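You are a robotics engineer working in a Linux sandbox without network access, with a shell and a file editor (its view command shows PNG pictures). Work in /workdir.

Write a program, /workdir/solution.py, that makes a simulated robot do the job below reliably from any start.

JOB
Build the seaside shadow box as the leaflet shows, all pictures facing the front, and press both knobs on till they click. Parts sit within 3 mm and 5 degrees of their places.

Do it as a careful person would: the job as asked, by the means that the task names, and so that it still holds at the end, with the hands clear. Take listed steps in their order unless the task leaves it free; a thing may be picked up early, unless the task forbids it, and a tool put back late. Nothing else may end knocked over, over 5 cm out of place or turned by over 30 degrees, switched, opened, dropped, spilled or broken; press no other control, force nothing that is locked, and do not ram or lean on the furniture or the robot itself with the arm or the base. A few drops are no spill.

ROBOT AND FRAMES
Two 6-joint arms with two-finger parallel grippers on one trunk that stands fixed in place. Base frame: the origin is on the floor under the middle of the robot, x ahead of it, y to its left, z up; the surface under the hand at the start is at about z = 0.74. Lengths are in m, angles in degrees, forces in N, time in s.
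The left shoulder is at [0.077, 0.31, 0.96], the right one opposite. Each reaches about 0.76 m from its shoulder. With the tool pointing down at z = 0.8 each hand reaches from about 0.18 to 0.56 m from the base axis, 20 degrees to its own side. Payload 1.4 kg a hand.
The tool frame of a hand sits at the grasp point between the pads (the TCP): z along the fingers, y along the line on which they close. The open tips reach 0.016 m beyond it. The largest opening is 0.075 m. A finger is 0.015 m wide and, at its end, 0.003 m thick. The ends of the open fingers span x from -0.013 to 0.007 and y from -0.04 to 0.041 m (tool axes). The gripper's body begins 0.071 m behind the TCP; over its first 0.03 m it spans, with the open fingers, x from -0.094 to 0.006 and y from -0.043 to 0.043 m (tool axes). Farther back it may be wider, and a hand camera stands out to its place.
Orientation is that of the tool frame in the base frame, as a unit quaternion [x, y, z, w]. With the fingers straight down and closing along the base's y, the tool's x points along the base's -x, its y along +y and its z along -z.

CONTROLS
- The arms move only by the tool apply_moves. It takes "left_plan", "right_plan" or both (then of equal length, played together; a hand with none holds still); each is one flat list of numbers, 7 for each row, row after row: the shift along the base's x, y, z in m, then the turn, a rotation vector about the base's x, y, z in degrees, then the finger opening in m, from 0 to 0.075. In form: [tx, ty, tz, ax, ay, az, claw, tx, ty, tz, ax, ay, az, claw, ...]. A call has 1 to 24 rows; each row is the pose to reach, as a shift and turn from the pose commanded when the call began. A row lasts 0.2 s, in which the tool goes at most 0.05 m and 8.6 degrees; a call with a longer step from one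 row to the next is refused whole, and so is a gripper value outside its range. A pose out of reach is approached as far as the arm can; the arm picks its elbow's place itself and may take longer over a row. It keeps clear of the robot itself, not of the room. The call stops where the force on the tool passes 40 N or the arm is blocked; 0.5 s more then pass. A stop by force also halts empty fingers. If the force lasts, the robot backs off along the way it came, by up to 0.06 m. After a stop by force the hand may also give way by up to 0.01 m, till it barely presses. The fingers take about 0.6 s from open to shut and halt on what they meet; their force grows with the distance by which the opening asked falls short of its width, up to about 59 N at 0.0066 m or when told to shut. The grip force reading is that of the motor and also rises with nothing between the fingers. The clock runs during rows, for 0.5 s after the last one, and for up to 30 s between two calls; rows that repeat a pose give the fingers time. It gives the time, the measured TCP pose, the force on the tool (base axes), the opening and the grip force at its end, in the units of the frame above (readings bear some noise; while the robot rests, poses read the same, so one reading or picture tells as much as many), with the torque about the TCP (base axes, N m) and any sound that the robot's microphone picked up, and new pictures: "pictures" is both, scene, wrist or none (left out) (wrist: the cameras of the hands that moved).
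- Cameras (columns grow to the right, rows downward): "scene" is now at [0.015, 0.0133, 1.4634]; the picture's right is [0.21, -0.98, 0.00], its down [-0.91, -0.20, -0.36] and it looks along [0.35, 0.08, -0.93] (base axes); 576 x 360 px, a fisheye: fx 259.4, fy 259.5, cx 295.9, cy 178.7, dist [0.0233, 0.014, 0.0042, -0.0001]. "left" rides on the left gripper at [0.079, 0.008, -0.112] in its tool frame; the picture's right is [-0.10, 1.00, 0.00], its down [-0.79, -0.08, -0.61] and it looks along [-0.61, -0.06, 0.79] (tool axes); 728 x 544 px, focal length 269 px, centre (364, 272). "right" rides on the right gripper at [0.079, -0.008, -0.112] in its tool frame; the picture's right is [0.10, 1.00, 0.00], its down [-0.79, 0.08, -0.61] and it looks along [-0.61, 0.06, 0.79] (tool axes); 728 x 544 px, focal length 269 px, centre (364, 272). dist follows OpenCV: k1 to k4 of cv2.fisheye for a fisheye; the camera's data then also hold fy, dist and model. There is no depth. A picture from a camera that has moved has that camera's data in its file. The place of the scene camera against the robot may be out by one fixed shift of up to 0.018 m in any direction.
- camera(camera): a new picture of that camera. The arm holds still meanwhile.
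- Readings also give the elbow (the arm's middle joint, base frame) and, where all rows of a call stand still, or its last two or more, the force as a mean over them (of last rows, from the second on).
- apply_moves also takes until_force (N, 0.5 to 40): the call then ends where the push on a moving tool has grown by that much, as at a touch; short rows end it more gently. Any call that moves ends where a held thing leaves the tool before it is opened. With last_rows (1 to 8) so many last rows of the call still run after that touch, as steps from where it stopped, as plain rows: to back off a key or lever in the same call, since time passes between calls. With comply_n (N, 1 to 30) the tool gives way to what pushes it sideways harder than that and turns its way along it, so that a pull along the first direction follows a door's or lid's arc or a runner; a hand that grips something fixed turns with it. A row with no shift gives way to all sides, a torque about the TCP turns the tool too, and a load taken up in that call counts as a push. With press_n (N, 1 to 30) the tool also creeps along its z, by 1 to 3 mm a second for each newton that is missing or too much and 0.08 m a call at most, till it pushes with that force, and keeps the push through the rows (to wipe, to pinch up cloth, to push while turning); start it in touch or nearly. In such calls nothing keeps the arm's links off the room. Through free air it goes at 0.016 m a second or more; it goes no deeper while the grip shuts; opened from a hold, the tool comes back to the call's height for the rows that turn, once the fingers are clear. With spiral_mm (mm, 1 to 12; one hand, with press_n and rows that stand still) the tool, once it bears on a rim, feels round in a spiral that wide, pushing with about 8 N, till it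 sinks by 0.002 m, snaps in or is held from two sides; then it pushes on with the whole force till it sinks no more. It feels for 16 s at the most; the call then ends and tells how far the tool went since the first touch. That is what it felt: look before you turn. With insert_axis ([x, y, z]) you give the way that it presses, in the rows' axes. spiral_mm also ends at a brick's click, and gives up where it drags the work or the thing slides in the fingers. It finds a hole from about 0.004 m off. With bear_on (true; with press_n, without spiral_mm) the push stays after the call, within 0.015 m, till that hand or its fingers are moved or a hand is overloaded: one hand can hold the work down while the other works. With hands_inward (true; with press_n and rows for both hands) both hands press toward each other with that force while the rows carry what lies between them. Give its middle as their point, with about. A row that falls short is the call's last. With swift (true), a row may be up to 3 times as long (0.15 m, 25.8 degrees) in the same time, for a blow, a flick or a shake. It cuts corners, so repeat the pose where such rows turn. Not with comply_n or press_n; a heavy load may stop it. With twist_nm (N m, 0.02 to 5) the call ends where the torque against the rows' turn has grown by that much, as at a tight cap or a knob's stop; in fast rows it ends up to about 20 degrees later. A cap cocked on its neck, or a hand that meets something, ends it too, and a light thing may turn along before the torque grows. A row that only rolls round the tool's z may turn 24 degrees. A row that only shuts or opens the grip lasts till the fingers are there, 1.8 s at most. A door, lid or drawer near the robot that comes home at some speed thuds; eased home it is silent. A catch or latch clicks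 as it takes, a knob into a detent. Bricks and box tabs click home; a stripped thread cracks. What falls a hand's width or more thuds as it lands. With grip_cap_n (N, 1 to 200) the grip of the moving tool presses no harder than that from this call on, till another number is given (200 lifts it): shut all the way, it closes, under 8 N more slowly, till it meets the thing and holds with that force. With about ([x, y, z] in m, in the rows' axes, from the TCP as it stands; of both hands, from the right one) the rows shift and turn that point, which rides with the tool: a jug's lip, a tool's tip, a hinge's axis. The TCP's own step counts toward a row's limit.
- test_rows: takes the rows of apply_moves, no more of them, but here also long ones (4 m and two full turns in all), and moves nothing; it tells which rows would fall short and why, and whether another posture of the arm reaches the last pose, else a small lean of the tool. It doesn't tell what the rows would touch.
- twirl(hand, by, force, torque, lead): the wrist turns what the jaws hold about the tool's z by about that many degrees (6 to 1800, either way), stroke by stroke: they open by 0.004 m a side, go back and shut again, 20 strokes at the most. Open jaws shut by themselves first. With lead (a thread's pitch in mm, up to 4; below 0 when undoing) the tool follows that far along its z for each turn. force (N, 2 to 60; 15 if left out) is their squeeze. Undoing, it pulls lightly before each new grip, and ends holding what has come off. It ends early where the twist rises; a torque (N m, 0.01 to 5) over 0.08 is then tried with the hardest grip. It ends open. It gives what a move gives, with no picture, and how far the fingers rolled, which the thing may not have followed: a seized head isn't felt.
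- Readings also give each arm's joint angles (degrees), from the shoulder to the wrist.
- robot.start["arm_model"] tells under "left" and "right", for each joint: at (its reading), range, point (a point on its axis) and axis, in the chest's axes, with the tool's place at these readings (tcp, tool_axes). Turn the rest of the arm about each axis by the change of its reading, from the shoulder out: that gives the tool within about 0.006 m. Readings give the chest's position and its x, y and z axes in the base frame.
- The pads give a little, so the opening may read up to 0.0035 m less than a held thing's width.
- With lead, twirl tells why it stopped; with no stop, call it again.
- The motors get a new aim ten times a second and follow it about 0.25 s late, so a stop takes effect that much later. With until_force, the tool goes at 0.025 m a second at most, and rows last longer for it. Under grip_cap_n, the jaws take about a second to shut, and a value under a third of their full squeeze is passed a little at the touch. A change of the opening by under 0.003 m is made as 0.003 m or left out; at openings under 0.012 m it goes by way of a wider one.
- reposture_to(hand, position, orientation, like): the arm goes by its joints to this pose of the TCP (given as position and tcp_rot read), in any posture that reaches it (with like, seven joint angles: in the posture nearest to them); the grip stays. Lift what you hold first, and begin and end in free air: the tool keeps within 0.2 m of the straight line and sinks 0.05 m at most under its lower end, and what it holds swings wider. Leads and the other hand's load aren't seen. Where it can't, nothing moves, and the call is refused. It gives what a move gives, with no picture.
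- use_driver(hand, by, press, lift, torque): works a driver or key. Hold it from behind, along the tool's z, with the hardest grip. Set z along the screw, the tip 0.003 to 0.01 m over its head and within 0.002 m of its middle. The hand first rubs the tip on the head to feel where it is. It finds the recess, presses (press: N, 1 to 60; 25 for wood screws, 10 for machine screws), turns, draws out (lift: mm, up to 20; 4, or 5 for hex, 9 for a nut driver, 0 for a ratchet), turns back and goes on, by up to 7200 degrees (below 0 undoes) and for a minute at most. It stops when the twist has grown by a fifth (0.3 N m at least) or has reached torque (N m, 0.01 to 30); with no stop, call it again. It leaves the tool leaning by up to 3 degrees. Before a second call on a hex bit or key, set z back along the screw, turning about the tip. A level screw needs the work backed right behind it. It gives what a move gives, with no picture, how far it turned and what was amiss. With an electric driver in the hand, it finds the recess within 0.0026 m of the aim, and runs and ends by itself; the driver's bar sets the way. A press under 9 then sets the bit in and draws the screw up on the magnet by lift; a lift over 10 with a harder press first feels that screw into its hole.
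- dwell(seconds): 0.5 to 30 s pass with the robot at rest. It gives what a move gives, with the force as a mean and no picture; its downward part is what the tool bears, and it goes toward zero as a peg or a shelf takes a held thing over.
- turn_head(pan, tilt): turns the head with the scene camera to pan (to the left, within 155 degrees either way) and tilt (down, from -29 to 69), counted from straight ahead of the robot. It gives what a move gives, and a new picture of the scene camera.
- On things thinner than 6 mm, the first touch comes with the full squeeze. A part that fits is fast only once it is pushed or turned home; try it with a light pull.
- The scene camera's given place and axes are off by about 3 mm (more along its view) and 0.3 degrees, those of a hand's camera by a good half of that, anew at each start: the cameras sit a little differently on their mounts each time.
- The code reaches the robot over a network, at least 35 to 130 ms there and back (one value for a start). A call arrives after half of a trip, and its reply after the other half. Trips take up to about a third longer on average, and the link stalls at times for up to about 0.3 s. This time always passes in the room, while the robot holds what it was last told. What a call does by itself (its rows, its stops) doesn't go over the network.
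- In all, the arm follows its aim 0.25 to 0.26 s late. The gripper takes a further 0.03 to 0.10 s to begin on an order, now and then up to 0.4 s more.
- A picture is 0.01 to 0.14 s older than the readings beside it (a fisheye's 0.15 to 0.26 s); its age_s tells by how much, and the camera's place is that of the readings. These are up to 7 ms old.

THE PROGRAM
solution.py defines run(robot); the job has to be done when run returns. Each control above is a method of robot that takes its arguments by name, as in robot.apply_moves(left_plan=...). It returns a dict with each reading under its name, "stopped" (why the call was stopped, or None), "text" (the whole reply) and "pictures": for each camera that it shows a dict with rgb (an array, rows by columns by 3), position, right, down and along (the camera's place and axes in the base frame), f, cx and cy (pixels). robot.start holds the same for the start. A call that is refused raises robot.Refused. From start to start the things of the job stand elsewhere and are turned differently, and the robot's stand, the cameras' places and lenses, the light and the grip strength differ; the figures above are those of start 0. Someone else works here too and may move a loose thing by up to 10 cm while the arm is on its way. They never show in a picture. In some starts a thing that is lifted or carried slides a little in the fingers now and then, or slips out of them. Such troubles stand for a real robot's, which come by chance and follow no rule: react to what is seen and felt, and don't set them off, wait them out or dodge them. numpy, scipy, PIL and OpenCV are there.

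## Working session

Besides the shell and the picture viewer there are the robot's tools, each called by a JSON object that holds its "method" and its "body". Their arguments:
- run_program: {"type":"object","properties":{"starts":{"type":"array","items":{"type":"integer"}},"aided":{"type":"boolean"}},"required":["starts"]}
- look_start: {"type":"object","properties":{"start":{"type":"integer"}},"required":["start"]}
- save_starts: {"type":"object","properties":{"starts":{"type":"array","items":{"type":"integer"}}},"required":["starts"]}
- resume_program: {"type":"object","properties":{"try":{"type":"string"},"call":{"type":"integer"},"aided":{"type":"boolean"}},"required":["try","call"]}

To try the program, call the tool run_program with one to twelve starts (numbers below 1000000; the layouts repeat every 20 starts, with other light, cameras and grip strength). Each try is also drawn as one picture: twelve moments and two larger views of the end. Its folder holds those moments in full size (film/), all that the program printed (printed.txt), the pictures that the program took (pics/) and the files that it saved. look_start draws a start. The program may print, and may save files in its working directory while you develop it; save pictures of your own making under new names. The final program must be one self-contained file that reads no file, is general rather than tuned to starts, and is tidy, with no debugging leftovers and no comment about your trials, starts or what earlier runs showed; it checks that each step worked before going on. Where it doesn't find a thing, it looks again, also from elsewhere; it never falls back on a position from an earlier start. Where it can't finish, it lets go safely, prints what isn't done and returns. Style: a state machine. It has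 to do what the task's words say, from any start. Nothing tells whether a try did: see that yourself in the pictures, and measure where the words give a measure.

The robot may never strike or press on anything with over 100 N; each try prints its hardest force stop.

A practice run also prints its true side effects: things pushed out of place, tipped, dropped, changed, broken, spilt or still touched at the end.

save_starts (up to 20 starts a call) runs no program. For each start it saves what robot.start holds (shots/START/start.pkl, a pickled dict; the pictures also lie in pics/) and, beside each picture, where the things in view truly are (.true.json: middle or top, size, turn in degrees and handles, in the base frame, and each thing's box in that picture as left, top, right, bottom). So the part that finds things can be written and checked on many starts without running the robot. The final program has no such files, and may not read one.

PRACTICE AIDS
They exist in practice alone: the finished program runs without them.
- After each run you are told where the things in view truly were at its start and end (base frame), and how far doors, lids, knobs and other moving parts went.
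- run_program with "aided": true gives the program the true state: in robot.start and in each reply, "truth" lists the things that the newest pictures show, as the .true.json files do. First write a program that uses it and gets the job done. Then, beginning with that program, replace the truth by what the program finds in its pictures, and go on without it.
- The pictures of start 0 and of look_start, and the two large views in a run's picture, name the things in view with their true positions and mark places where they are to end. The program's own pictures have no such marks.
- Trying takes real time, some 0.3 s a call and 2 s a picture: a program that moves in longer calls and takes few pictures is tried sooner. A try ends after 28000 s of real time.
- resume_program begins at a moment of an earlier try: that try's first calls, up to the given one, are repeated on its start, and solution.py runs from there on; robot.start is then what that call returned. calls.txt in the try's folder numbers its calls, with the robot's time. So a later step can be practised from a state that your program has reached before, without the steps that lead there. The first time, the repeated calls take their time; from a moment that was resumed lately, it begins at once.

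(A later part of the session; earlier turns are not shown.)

```bash
cd /workdir && cat src/70_plan.py
```

```text
# ---------------------------------------------------------------------------
# Planning: grips, where the box should stand, and how to drag it there
# ---------------------------------------------------------------------------
TABLE = Mesh().block((100, 1200), (-900, 900), (640, TABLE_Z / MM), TABLE_COLOUR), np.eye(4)
TRUNK = (Mesh().block((-100, 155), (-490, 490), (700, 865), CHARCOAL).block((-60, 50), (-50, 50), (860, 1500), CHARCOAL)
         .block((0, 120), (240, 360), (860, 1020), CHARCOAL).block((0, 120), (-360, -240), (860, 1020), CHARCOAL),
         np.eye(4))
NEIGHBOURS = Mesh().block((190, 500), (-140, 200), (0, 110), WHITE)
PICK_GAP, RELEASE_GAP, BRUSH = 18 * MM, 8.5 * MM, 3 * MM


def strain(clearance, spare, least=2.0):
    """The cost of a pose with so much clearance and so many degrees to spare; infinite if they are too few."""
    feasible = (np.asarray(clearance) > 1.5 * MM) & (spare > least)
    return np.where(feasible, 0.012 / np.maximum(clearance, MM) + 20 / np.maximum(spare, 1), np.inf)


def level_poses(x, y, yaw):
    """Poses on the table for arrays of places and headings."""
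    x, y, yaw = np.broadcast_arrays(x, y, yaw)
    poses = np.zeros(x.shape + (4, 4))
    poses[..., :3, :3] = spins(np.array([0, 0, 1.0]), np.radians(yaw))
    poses[..., 3] = np.stack([x, y, np.full(x.shape, TABLE_Z), np.ones(x.shape)], -1)
    return poses


def levelled(T):
    return level_poses(T[0, 3], T[1, 3], heading(T))


def with_load(part, held):
    """Probes of the hand and of a part that it holds at a pose."""
    return np.vstack([hand_probes(part.thickness), np.c_[apply(held, part.skin[:, :3]), part.skin[:, 3]]])


def way_in(part, tool, obstacles, held):
    """The clearance on the way down to a tool pose that seats a part, and the height at which that way starts."""
    probes, hand = with_load(part, held), hand_probes(part.thickness + RELEASE_GAP)
    height = part.entry + 0.014
    while height < 0.14 and obstacles.clearance(shift(z=height) @ tool, probes) < 0.014:
        height += 0.007
    return min(obstacles.clearance(shift(z=z) @ tool, hand) for z in np.arange(0, height, 0.02)), height


def apart(first, second):
    """The least gap between two sets of balls."""
    return (np.linalg.norm(first[:, None, :3] - second[:, :3], axis=2) - first[:, 3:] - second[:, 3]).min()


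def camera_ring():
    """Poses all round the origin from which a hand's camera sees it clear of the fingers, and how awkward each is."""
    inward = pose(matrix=np.array([[0, 0, -1], [-1, 0, 0], [0, 1, 0.0]]))
    places = [turn("z", azimuth) @ turn("y", -elevation) @ shift(x=distance) @ inward for azimuth in range(0, 360, 15)
              for elevation in (25, 35, 45, 55, 65, 77) for distance in (0.22, 0.27, 0.32, 0.39)]
    aims = list(itertools.product((0, 30, -30, 60, -60), (0, 27, -27)))
    turned = [turn("z", roll) @ turn("y", pan) @ turn("x", -13 if pan else -19) for roll, pan in aims]
    costs = np.tile(np.abs(aims) @ (1 / 150, 1 / 60), len(places))
    return (np.array(places)[:, None] @ turned).reshape(-1, 4, 4), costs


RING, RING_COSTS = camera_ring()


class Floor:
    """How far each place on the table is from the things that stand on it."""
    CELL, CORNER = 0.004, np.array([0.0, -0.9])

    def __init__(self, items, front):
        free = np.ones((450, 250), np.uint8)
        for mesh, T in items:
            corners = (apply(T, mesh.packed().corners)[:, :2] - self.CORNER) / self.CELL
            cv2.fillConvexPoly(free, cv2.convexHull(np.rint(corners).astype(np.int32)), 0)
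        free[:, :int(front / self.CELL)] = 0
        inside = cv2.distanceTransform(1 - free, cv2.DIST_L2, 5)
        self.field = (cv2.distanceTransform(free, cv2.DIST_L2, 5) - inside) * self.CELL

    def clearance(self, thing, poses):
        """The gap round the thing's footprint at each pose."""
        ring = thing.mesh.footprint()[:, :2]
        outline = np.vstack([np.linspace(a, b, 10, endpoint=False) for a, b in zip(ring, np.roll(ring, 1, 0))])
        points = outline @ np.swapaxes(poses[..., :2, :2], -1, -2) + poses[..., None, :2, 3]
        cells = np.clip(np.rint((points - self.CORNER) / self.CELL).astype(int), 0, (249, 449))
        return self.field[cells[..., 1], cells[..., 0]].min(-1)


class Planner:
    """Chooses poses that are within reach and clear of the room."""

    def __init__(self, kit, arms):
        self.kit, self.arms, self.seatings, self.homes = kit, arms, {}, {}

    def obstacles(self, arm=None, without=()):
        """What a hand has to keep clear of; with an arm given, the other arm too."""
        items = [thing.item() for thing in self.kit.things() if thing not in without] + [TABLE, TRUNK]
        if self.homes:
            items.append((NEIGHBOURS, self.homes[self.kit.boards["right"]]))
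        for other in self.arms.values():
            if arm is not None and other is not arm:
                items += other.items() + other.links()
        return Obstacles(items)

    def front(self):
        """How near to the robot the box may come: the table's edge lies a little before the boards."""
        return max(0.18, np.mean([apply(home, (0, -0.14, 0))[0] for home in self.homes.values()]) - 0.055)

    def floor(self, mover):
        riders = self.kit.with_riders(mover)
        items = [thing.item() for thing in self.kit.things() if thing not in riders]
        return Floor(items, self.front() if mover is self.kit.box else 0)

    def opening(self, part, tool, lift):
        """The opening that leaves the most room on both sides of the fingers, on their way up from a part."""
        obstacles = self.obstacles(without=[part])

        def tightness(extra):
            hand = hand_probes(part.thickness + extra)
            outside = min(obstacles.clearance(shift(z=z) @ tool, hand) for z in np.linspace(0, lift, 4))
            return 2 / extra + 1 / max(outside, 0.1 * MM)

        return part.thickness + min((RELEASE_GAP, 12 * MM, PICK_GAP, 24 * MM), key=tightness)

    def pick_options(self, part, least=2.0, move=np.eye(4), grips=None):
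        """For each grip, the cost of taking the part (moved, if a move is given), the grip to use, and the lift."""
        arm, obstacles, options = self.arms[part.side], self.obstacles(without=[part]), []
        if part.parent is arm.tool:
            return [(0.0, inverse(part.local), 0.0)]
        shut, narrow, wide = (hand_probes(part.thickness + extra) for extra in (0, RELEASE_GAP, PICK_GAP))

        def cost_of(tools, spare):
            """Where there is little room the fingers open less, and beside a loose part they may brush a thing."""
            inner = obstacles.clearance(tools[0], shut)
            room = min(inner, *(obstacles.clearance(tool, wide) for tool in tools))
            if room > 6 * MM:
                return strain(room, spare)
            room = min(inner, *(obstacles.clearance(tool, narrow) for tool in tools))
            return min(2 + strain(room, spare), 12 + strain(room + BRUSH * (part.parent is None), spare))

        usable = {option[0] for option in self.seating(part)} if grips is None else range(len(grips))
        for number, (grip, awkward) in enumerate(grips or part.grips):
            lift = max(part.height - apply(grip, PINCH)[2], part.depth) + 0.016
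            best = np.inf, grip, lift
            for turned in part.turns * (number in usable):
                tools = [shift(z=z) @ part.pose() @ turned @ grip for z in (0, lift / 2, lift)]
                spare = arm.solve(move @ tools)[1].min()
                if spare > least:
                    best = min(best, (awkward + cost_of(tools, spare), turned @ grip, lift), key=by_first)
            options.append(best)
        return options

    def pick_costs(self, part, least=2.0, move=np.eye(4)):
        return np.array([cost for cost, _, _ in self.pick_options(part, least, move)])

    def seating(self, part):
        """For each grip and turn of the part: its number, the tool's poses in the box (down and up), and the clearance.

        A part in the hand has just the one grip, which may brush what is round it.
        """
        held = part.parent is self.arms[part.side].tool
        if held or part not in self.seatings:
            earlier = self.kit.parts[:self.kit.parts.index(part)]
            obstacles = Obstacles([(self.kit.box.mesh, np.eye(4))] + [(other.mesh, other.seat) for other in earlier])
            grips, options = [inverse(part.local)] if held else [grip for grip, _ in part.grips], []
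            for (number, grip), turned in itertools.product(enumerate(grips), part.turns):
                tool = part.seat @ turned @ grip
                clearance, height = way_in(part, tool, obstacles, inverse(grip))
                if clearance + BRUSH * held > 1.5 * MM:
                    options.append((number, np.array([tool, shift(z=height) @ tool]), clearance + BRUSH * held))
            if held:
                return options
            self.seatings[part] = options
        return self.seatings[part]

    def build_costs(self, part, picks, boxes, least):
        """The cost of building the part in, for each grip (rows) and each pose of the box (columns).

        Every way of seating it is tried for the last pose, only the best ones for the rest.
        """
        costs = np.full((len(picks), len(boxes)), np.inf)
        options = sorted(self.seating(part), key=lambda option: picks[option[0]] + 0.012 / option[2])
        least = np.broadcast_to(least, len(boxes))
        for rank, (number, tools, clearance) in enumerate(options):
            if np.isfinite(picks[number]):
                some = slice(0 if rank < 48 else -1, None)
                spare = self.arms[part.side].solve(boxes[some, None] @ tools)[1].min(1)
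                cost = picks[number] + strain(clearance, spare, least[some])
                costs[number, some] = np.minimum(costs[number, some], cost)
        return costs

    def seat_option(self, part, held, brush=0.0):
        """The cost, the seat in the box and the height to start from, for a part held at a pose in the hand."""
        arm, obstacles, best = self.arms[part.side], self.obstacles(without=[part]), (np.inf, part.seat, 0)
        for turned in part.turns:
            tool = self.kit.box.pose() @ part.seat @ turned @ inverse(held)
            if arm.solve(tool)[1] > 1:
                clearance, height = way_in(part, tool, obstacles, held)
                cost = strain(clearance + brush, arm.solve([tool, shift(z=height) @ tool])[1].min(), 1)
                best = min(best, (cost, part.seat @ turned, height), key=by_first)
        return best

    def grip_for(self, part):
        """The best (grip, lift) with which the part can be both taken and built in as things stand, or None."""
        options = self.pick_options(part)
        costs = self.build_costs(part, [cost for cost, _, _ in options], self.kit.box.pose()[None], 3)[:, 0]
        for brush, number in itertools.product((0, BRUSH), np.argsort(costs)[:min(np.isfinite(costs).sum(), 16)]):
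            _, grip, lift = options[number]
            if np.isfinite(self.seat_option(part, inverse(grip), brush)[0]):
                return grip, lift
        return None

    def box_goal(self, parts, inertia=None):
        """A new pose of the box at which as many as can be of the next parts go in with ease, or None.

        With inertia the present pose competes too, by that much cheaper, and None is given if it wins.
        """
        box, here = self.kit.box, self.kit.box.pose()
        middle = np.mean([home[1, 3] for home in self.homes.values()])
        x, y, yaw = (values.ravel() for values in np.meshgrid(
            self.front() + np.arange(0.07, 0.27, 0.01), middle + np.arange(-0.16, 0.17, 0.02), np.arange(0, 360, 7.5)))
        boxes = level_poses(x, y, yaw)
        room, behind = self.floor(box).clearance(box, boxes), Floor([self.kit.leaflet.item()], 0).clearance(box, boxes)
        effort = np.abs(wrap(yaw - heading(here))) / 60 + 8 * np.hypot(x - here[0, 3], y - here[1, 3])
        free = (room > 0.012) & (behind > 0.035) & (effort > 0.1)
        boxes, total = boxes[free], (effort + 0.06 / np.clip(room, MM, 0.05))[free]
        least = np.full(len(boxes), 4.5)
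        if inertia is not None:
            boxes, total, least = np.vstack([boxes, [here]]), np.r_[total, -inertia], np.r_[least, 3]
        for part in parts:
            picks = self.pick_costs(part)
            if np.isinf(picks.min()):
                picks = [3 * awkward for _, awkward in part.grips]
            costs = self.build_costs(part, picks, boxes, least).min(0)
            served = np.isfinite(costs)
            if not served.any():
                if part is parts[0]:
                    return None
                break
            boxes, total, least = boxes[served], (total + 0.4 * costs)[served], least[served]
        goal = boxes[total.argmin()]
        return None if np.array_equal(goal, here) else goal

    def board_goal(self, board, parts):
        """The nearest pose of a board at which its next part, and if can be the rest, are in easy reach; or None."""
        parts = [part for part in parts if part is parts[0] or part.parent is board]
        room = 0.1 + apply(inverse(self.homes[board]), board.pose()[:3, 3])[1]
        if self.kit.lies_on(board, parts[0].pose()[:3, 3]):
            for wanted, least, pull in itertools.product((parts, parts[:1]), (11, 7), np.arange(0.02, room, 0.01)):
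                goal = board.pose() @ shift(y=-pull)
                move = goal @ inverse(board.pose())
                if all(np.isfinite(self.pick_costs(part, least, move).min()) for part in wanted):
                    return goal
        return None

    def track(self, thing, goal):
        """Level poses along which the thing slides to a goal with room around it."""
        start, floor = thing.pose(), self.floor(thing)
        a, b, arc = start[:2, 3], goal[:2, 3], wrap(heading(goal) - heading(start))
        offsets = np.stack(np.meshgrid(*[np.arange(-0.12, 0.121, 0.02)] * 2), -1).reshape(-1, 2)
        vias, shares, best = (a + b) / 2 + offsets, np.linspace(0, 3, 37), (np.inf, None)
        ends = floor.clearance(thing, np.array([start, goal]))
        needed = np.minimum(0.025, np.minimum(ends[0] + 0.015 * shares, ends[1] + 0.015 * shares[::-1]) - 0.004)
        pull = np.interp(shares, range(4), (0, 1, 1, 0))[:, None]
        places = np.where(shares[:, None] < 1.5, a, b) * (1 - pull) + vias[:, None] * pull
        for first, second in ((0.5, 0.5), (0.25, 0.75), (0, 1), (0, 0.5), (0.5, 1), (0, 0), (1, 1)):
            yaws = heading(start) + arc * np.interp(shares, range(4), (0, first, second, 1))
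            poses = level_poses(places[..., 0], places[..., 1], yaws)
            costs = (np.linalg.norm(vias - a, axis=1) + np.linalg.norm(vias - b, axis=1) + 0.1 * np.hypot(*offsets.T)
                     + 20 * np.maximum(needed - floor.clearance(thing, poses), 0).max(1))
            best = min(best, (costs.min(), poses[costs.argmin()]), key=by_first)
        return best[1]

    def haul(self, thing, track):
        """How to drag a thing along as much of a track as can be: arm, grip, thickness, and number of poses."""
        free = [arm for arm in self.arms.values() if arm.opening > 0]
        riders = self.kit.with_riders(thing)
        holds = [(place, thickness, None, 0) for place, thickness in self.kit.handles[thing]]
        holds += [(part.local @ at(x, 0, 70), part.thickness, part, 4) for part in riders[1:]
                  if part.depth == HOLDER_DEPTH * MM for x in (0, 22, -22)]
        if self.kit.lid in riders and thing is self.kit.box:
            holds.append((self.kit.lid.local @ at(0, 0, 15), self.kit.lid.thickness, self.kit.lid, 8))
        room, best = self.obstacles(without=riders), (np.inf, None)
        for place, thickness, rider, extra in holds:
            own = Obstacles([other.item() for other in riders if other is not rider])
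            hand = hand_probes(thickness + PICK_GAP)
            for (grip, awkward), arm in itertools.product(grips_at(place, leans=(0, 20, -20)), free):
                angles, spare = arm.solve(track @ grip)
                spare = np.minimum.accumulate(np.minimum(spare, arm.solve(shift(z=0.035) @ track @ grip)[1]))
                smooth = np.cumprod(np.abs(np.diff(angles, axis=0, prepend=angles[:1])).max(1) < 60) > 0
                count = int(((spare > 3) & smooth).sum())
                if count > 3 and 2 * (len(track) - count) < best[0]:
                    clearance = min([own.clearance(shift(z=z) @ thing.pose() @ grip, hand) for z in (0, 0.02)]
                                    + [room.clearance(T @ grip, hand) - 0.004 for T in track[:count:4]])
                    cost = 2 * (len(track) - count) + extra + awkward + strain(clearance, spare[count - 1])
                    best = min(best, (cost, (arm, grip, thickness, count)), key=by_first)
        return best[1]

    def viewpoints(self, arm, point, costs, company):
        """Tool poses, the best first, from which a hand's camera sees a point and its arm keeps off some balls.

        costs tells how much each place of the camera's ring is disliked.
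        """
        tools = shift(*point) @ RING @ inverse(arm.camera.local)
        angles, spare = arm.solve(tools)
        costs = np.where(spare > 6, costs + RING_COSTS + 4 / np.maximum(spare, 6), np.inf)
        sights = point + np.linspace(0.2, 0.9, 8)[:, None, None] * RING[:, :3, 3]
        hidden = Obstacles([TRUNK]).distances(sights.reshape(-1, 3)).min(0).reshape(len(sights), -1).min(0) < 0.025
        costs, obstacles, hand, used = costs + 3 * hidden, self.obstacles(), hand_probes(arm.opening), set()
        for k in np.argsort(costs)[:np.isfinite(costs).sum()]:
            place = tuple(RING[k, :3, 3].round(3))
            if place not in used and obstacles.clearance(tools[k], hand) > 0.035:
                if apart(arm.balls(angles[k]), company) > 0.06:
                    used.add(place)
                    yield tools[k]

    def overlooks(self, arm, place, distance=0.32, steepness=0.9):
        """Tool poses for a look down on a place, from about a distance and a sine of elevation."""
        distances = np.linalg.norm(RING[:, :3, 3], axis=1)
        costs = np.abs(distances - distance) / 0.05 + np.abs(RING[:, 2, 3] / distances - steepness) / 0.1
        other = next(other for other in self.arms.values() if other is not arm)
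        return self.viewpoints(arm, np.add(place, (0, 0, 0.03)), costs, other.balls(other.joints.angles))

    def lookouts(self, arm, holder, part, seated):
        """Tool poses, the best first, from which a free hand's camera sees the face of a plate in the other hand.

        It is to be seen where it is, and also with the holder's tool at the pose that seats it.
        """
        tools = holder.pose(), seated
        company = np.vstack([holder.balls(angles) for angles in holder.solve(tools)[0]])
        scenery = [thing.item() for thing in self.kit.things() if thing is not part] + holder.links() + [TRUNK]
        point = np.mean([apply(tool @ part.local, (0, 0, part.height / 2)) for tool in tools], 0)
        places = RING[:, :3, 3]
        facing = -places @ part.pose()[:3, 1] / (places ** 2).sum(1)
        costs = -2 * np.maximum(facing, -0.8 * facing) - 4 * np.minimum(arm.outward * places[:, 1], 0.05)

        def merit(tool):
            camera, areas = tool @ arm.camera.local, []
            for held in tools:
                items = [(part.mesh, held @ part.local), *hand_items(held, holder.width), *hand_items(tool, arm.width)]
                areas.append((render(items + scenery, camera, arm.lens.scaled(0.4), 1)[1] == 0).sum())
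            return (areas[0] + 0.5 * areas[1]) * (1 if (camera[:3, 3] - point) @ part.pose()[:3, 1] < 0 else 0.7)

        found = [(merit(tool), tool) for tool in itertools.islice(self.viewpoints(arm, point, costs, company), 8)]
        if apart(arm.balls(arm.joints.angles), company) > 0.05:
            found.append((1.4 * merit(arm.pose()), arm.pose()))
        return [tool for merit, tool in sorted(found, key=lambda pair: -pair[0]) if merit > 0]
```

```bash
cd /workdir && cat src/75_crew.py
```

```text
# ---------------------------------------------------------------------------
# Both arms together: looking at things, getting to them, taking hold of them
# ---------------------------------------------------------------------------
class Crew:
    """The arms, the cameras, and what is believed of the things on the table."""

    def __init__(self, robot):
        self.robot, self.belief = robot, Belief()
        self.arms = {side: Arm(robot, self.belief, side) for side in ("left", "right")}
        self.head = self.belief.add(Thing("head camera", None, None, np.eye(4)), sigmas(10, 0.3))
        self.kit = Kit(self.belief)
        self.plan = Planner(self.kit, self.arms)

    def other(self, arm):
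        return next(other for other in self.arms.values() if other is not arm)

    def load(self, arm):
        return next((part for part in self.kit.parts if part.parent is arm.tool), None)

    def held(self):
        """The part that is in either hand, if any."""
        return next(filter(None, map(self.load, self.arms.values())), None)

    def free_first(self, arms):
        return sorted(arms, key=lambda arm: self.load(arm) is not None)

    def screens(self):
        return [item for arm in self.arms.values() for item in arm.items() + arm.links()] + [TRUNK]

    def snap(self, arm):
        """A new view from a hand's camera."""
        shot = self.robot.camera(camera=arm.side)["pictures"][arm.side]
        arm.joints.read(camera_pose(shot) @ inverse(arm.mount))
        return View(self.belief, hand_picture(shot), arm.camera, self.screens)

    def overview(self, pan, tilt):
        """A new view from the scene camera."""
        picture, place = overhead_picture(self.robot.turn_head(pan=pan, tilt=tilt)["pictures"]["scene"])
        self.belief.put(self.head, None, place, sigmas(10, 0.3))
        return View(self.belief, picture, self.head)

    def views(self):
        """Views of the whole table: from the head at several gazes, then from each free hand."""
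        for gaze in ((0, 58), (15, 62), (-15, 62), (0, 48)):
            yield self.overview(*gaze)
        for arm in self.arms.values():
            for y in (0.3, 0.05):
                if not self.load(arm) and self.visit(arm, self.plan.overlooks(arm, (0.4, y * arm.outward, TABLE_Z))):
                    yield self.snap(arm)
            self.park(arm)

    def study(self, view, anchor, without=None):
        """Fits the belief to the things that stand on the table, the anchor first. Gives each one's Match."""
        things, unused = self.kit.things(), (without, self.kit.leaflet, self.kit.pane, self.held())
        aside = [thing for thing in things if thing in unused]
        return view.study([anchor] + [thing for thing in things if thing not in (anchor, *aside)], aside)

    def locate(self, view, anchor, without=None):
        """Studies a hand camera's view. Gives a merit: 0 if the anchor is not in it, over 1 if all matches well.

        If things match poorly, the hand may be farther off than was thought, or the anchor may have been moved.
        """
        before = self.belief.state()
        best = 0, before
        for attempt in range(3):
            self.belief.restore(before)
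            if attempt == 1:
                self.belief.loosen(view.camera.parent, sigmas(5, 1.5))
            if attempt == 2 and not self.kit.seek(view, anchor, anchor.pose()[:3, 3], 0.12):
                break
            matches = self.study(view, anchor, without)
            merit = matches[anchor].seen * (matches[anchor].share + overall(matches) - 0.1 * attempt)
            best = max(best, (merit, self.belief.state()), key=by_first)
            if matches[anchor].clear and overall(matches) >= 0.5:
                break
        self.belief.restore(best[1])
        return best[0]

    def look(self, arm, anchor, without=None):
        """A studied view from a hand's camera, and whether the anchor is in it.

        A picture that surprises may show the arm still on its way, so it is taken again at rest.
        """
        before, expected = self.belief.state(), inverse(arm.pose()) @ anchor.pose()
        view = self.snap(arm)
        merit = self.locate(view, anchor, without)
        if merit < 0.95 or not within(inverse(arm.pose()) @ anchor.pose(), expected, 0.01, 3):
            self.belief.restore(before)
            arm.wait()
            view = self.snap(arm)
            merit = self.locate(view, anchor, without)
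        return view, merit > 0

    def spot(self, view, part):
        """Fits one part to a view, and gives its Match. A loose part is searched for if it has been moved."""
        others = [thing for thing in self.kit.things() if thing is not part]
        if part.parent is None:
            self.belief.loosen(part, flat(1.5, 0.1 if part in self.kit.knobs else 1))
            match = view.study([part], others, axis=np.array([0, 0, 1.0]))[part]
            if not match.clear and self.kit.seek(view, part, part.pose()[:3, 3], 0.12):
                match = view.study([part], others)[part]
            return match
        own = view.camera is self.arms[part.side].camera
        if part is self.kit.pane and own:
            return Match()
        if part is self.held() and part.upright:
            return view.study([part], others, 0)[part] if own else self.spot_held(view, part, others)
        match = view.study([part], others, None, (part.parent if part is self.held() else part).pose()[:3, 1])[part]
        if match.count and not match.clear and part in self.kit.cutouts and part.parent is self.kit.box:
            return self.fit_lean(view, part) or match
        return match

    def spot_held(self, view, plate, others):
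        """Fits a plate in the other hand to a view. If it matches poorly, it may have slid down between the pads."""
        before, axis = self.belief.state(), plate.parent.pose()[:3, 1]
        best = 0, Match(), before
        for slide in (None, 0, 4 * MM, 8 * MM, 12 * MM):
            self.belief.restore(before)
            plate.local = plate.local @ shift(z=-(slide or 0))
            match = view.study([plate], others, None if slide is None else 0, axis)[plate]
            flush = abs(plate.local[1, 1]) > np.cos(np.radians(3.5))
            if match.seen and flush and (match.clear or not slide):
                best = max(best, (match.share - 0.1 * bool(slide), match, self.belief.state()), key=by_first)
            if best[0] > 0.72:
                break
        self.belief.restore(best[2])
        return best[1]

    def fit_lean(self, view, cutout):
        """Fits a cutout that may stand upright in its socket, lean on a wall of it, or be wedged in it.

        Gives its Match if that is a clear one.
        """
        others = [thing for thing in self.kit.things() if thing is not cutout]
        before = self.belief.state()
        best = 0, None, before
        for angles in ((0, 2.5, -2.5, 5, -5), (8, -8, 11, -11, 14, -14)):
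            for angle in angles * (best[0] == 0):
                self.belief.restore(before)
                self.belief.put(cutout, self.kit.box, cutout.seat @ turn("x", angle), IN_SLOT)
                self.belief.loosen(cutout, sigmas((0, 0.1, 0.2), 0) * max(abs(angle) - 5, 0))
                match = view.study([cutout], others, 0)[cutout]
                merit = match.share * match.clear - 0.03 * (angle != 0)
                best = max(best, (merit, match, self.belief.state()), key=by_first)
        self.belief.restore(best[2])
        return best[1]

    def sight(self, arm, thing):
        """Looks at a thing, or at what it stands in, and makes sure that it is there."""
        base = thing.parent or thing
        if base in self.kit.parts:
            view, _ = self.look(arm, self.kit.nearest(base.pose()[:3, 3]), base)
            found = self.spot(view, base).seen
        else:
            view, found = self.look(arm, base)
        if not found:
            raise Trouble(f"the {thing.name} is not in sight")
        return view

    def find_fingers(self, arm, view):
        """Fits the camera's place on the hand to the outline of the open fingers."""
        arm.tool.mesh = arm.fingers()
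        close_up = View(self.belief, view.picture, arm.camera, lambda: arm.items()[2:])
        return close_up.study([arm.tool], self.kit.things(), doubt=3)[arm.tool].seen

    def reach(self, arm, goal, opening=None):
        """Takes a hand to a pose if there is a way that is clear of the room and of the other arm. Tells whether."""
        part, other = self.load(arm), self.other(arm)
        if within(arm.pose(), goal, 0.001, 0.3) and opening in (None, arm.opening):
            return True
        probes = with_load(part, part.local) if part else hand_probes(max(arm.opening, opening or 0))
        company = other.balls(other.joints.angles)
        room = min(0.04, apart(arm.balls(arm.joints.angles), company) - 0.005)
        if apart(arm.balls(arm.solve(goal)[0]), company) > room:
            for path in itertools.islice(arm.routes(goal, self.plan.obstacles(arm, [part]), probes), 12):
                if all(apart(arm.balls(angles), company) > room for angles in path):
                    arm.drive(path, opening=opening, rest=2)
                    return True
        return False

    def visit(self, arm, goals):
        """Takes a hand to the first of some poses that it can reach. Tells whether there was one."""
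        return any(self.reach(arm, goal) for goal in itertools.islice(goals, 6))

    def parked(self, arm):
        return gap(arm.pose(), arm.berth)[0] < 0.04

    def park(self, *arms):
        """Draws arms back beside their shoulders. An arm that bars the way is drawn back too."""
        for arm in self.free_first(arms) + self.free_first(self.arms.values()) * 2:
            if not self.parked(arm) and not all(map(self.parked, arms)):
                self.reach(arm, arm.berth)
        if not all(map(self.parked, arms)):
            raise Trouble("there is no clear way back for the hands")

    def travel(self, arm, goal, opening=None):
        """Takes a hand to a pose; the other arm is parked if it is in the way."""
        if not self.reach(arm, goal, opening):
            self.park(self.other(arm))
            if not self.reach(arm, goal, opening):
                raise Trouble(f"there is no clear way for the {arm.side} hand")

    def creep(self, arm, step, enough):
        """Moves a hand straight up or down, as far as it reaches, till the clearance round it is enough."""
        part, height = self.load(arm), 0
        probes = with_load(part, part.local) if part else hand_probes(arm.opening)
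        obstacles = self.plan.obstacles(arm, [part])
        while abs(height) < 0.3 and not enough(obstacles.clearance(shift(z=height) @ arm.pose(), probes)):
            if arm.solve(shift(z=height + step) @ arm.pose())[1] < 1:
                break
            height += step
        if height:
            arm.rise(height, pace=0.005)

    def back_off(self, arm):
        if not self.parked(arm):
            self.creep(arm, 0.01, lambda clearance: clearance > 0.02)

    def let_go(self, arm):
        if arm.opening == 0:
            arm.jaws(arm.width + 0.012)
        if self.load(arm):
            self.belief.attach(self.load(arm), None)

    def take_hold(self, arm, thing, grip, lift, thickness, opening):
        """Closes the hand on a thing at a grip in its frame. Gives False if the thing has moved away meanwhile."""
        aimed = thing.pose() @ grip
        self.travel(arm, shift(z=lift) @ aimed, opening)
        self.sight(arm, thing)
        if not within(thing.pose() @ grip, aimed, 0.012, 8):
            return False
        aimed, across = thing.pose() @ grip, (opening - thickness) / MM / 9
        arm.settle(shift(z=lift) @ aimed, PINCH, sigmas((3, across, 6), 1.5), 4)
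        arm.glide([shift(z=0.002) @ aimed], pace=0.006)
        if arm.error(aimed, PINCH)[0][2] < -0.011:
            arm.rise(lift)
            raise Trouble(f"the fingers have come down on something by the {thing.name}")
        self.sight(arm, thing)
        if not within(thing.pose() @ grip, aimed, 0.006, 6):
            arm.rise(lift)
            return False
        for higher in (0, 2.5 * MM):
            arm.settle(shift(z=higher) @ thing.pose() @ grip, PINCH, sigmas((1.5, 0.7, 1.5), (1.0, 1.5, 0.7)), 6)
            arm.jaws(0.0)
            if arm.holds(thickness):
                return True
            closed = arm.width
            arm.jaws(opening)
            self.sight(arm, thing)
            if closed < thickness or not within(thing.pose() @ grip, aimed, 0.006, 6):
                break
        raise Trouble(f"the fingers closed to {closed / MM:.1f} mm on the {thing.name}")

    def loosen_in_hand(self, part, mm, degrees):
        """The held part may have slid in the fingers by so much, along and about the tool's axes."""
        self.belief.loosen(part, sigmas(mm, degrees), inverse(part.local) @ shift(*PINCH))

    def post_watcher(self, fitting):
        """Brings the free hand's camera to where it sees the face of the held plate. Tells whether it does."""
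        watcher = self.other(fitting.arm)
        posts = iter(self.plan.lookouts(watcher, fitting.arm, fitting.part, fitting.aim(0)))
        for _ in range(3):
            if self.visit(watcher, posts):
                view, found = self.look(watcher, fitting.base)
                if found and self.spot(view, fitting.part).seen:
                    return True
        return False

    def check(self, fitting, eyes):
        """Looks at a part and its base with the cameras of some arms. Gives the part's Match in each picture."""
        matches = []
        for arm in eyes:
            view, found = self.look(arm, fitting.base, fitting.part)
            if found:
                matches.append(self.spot(view, fitting.part))
        if not matches:
            raise Trouble(f"the {fitting.base.name} is not in sight")
        return matches
```

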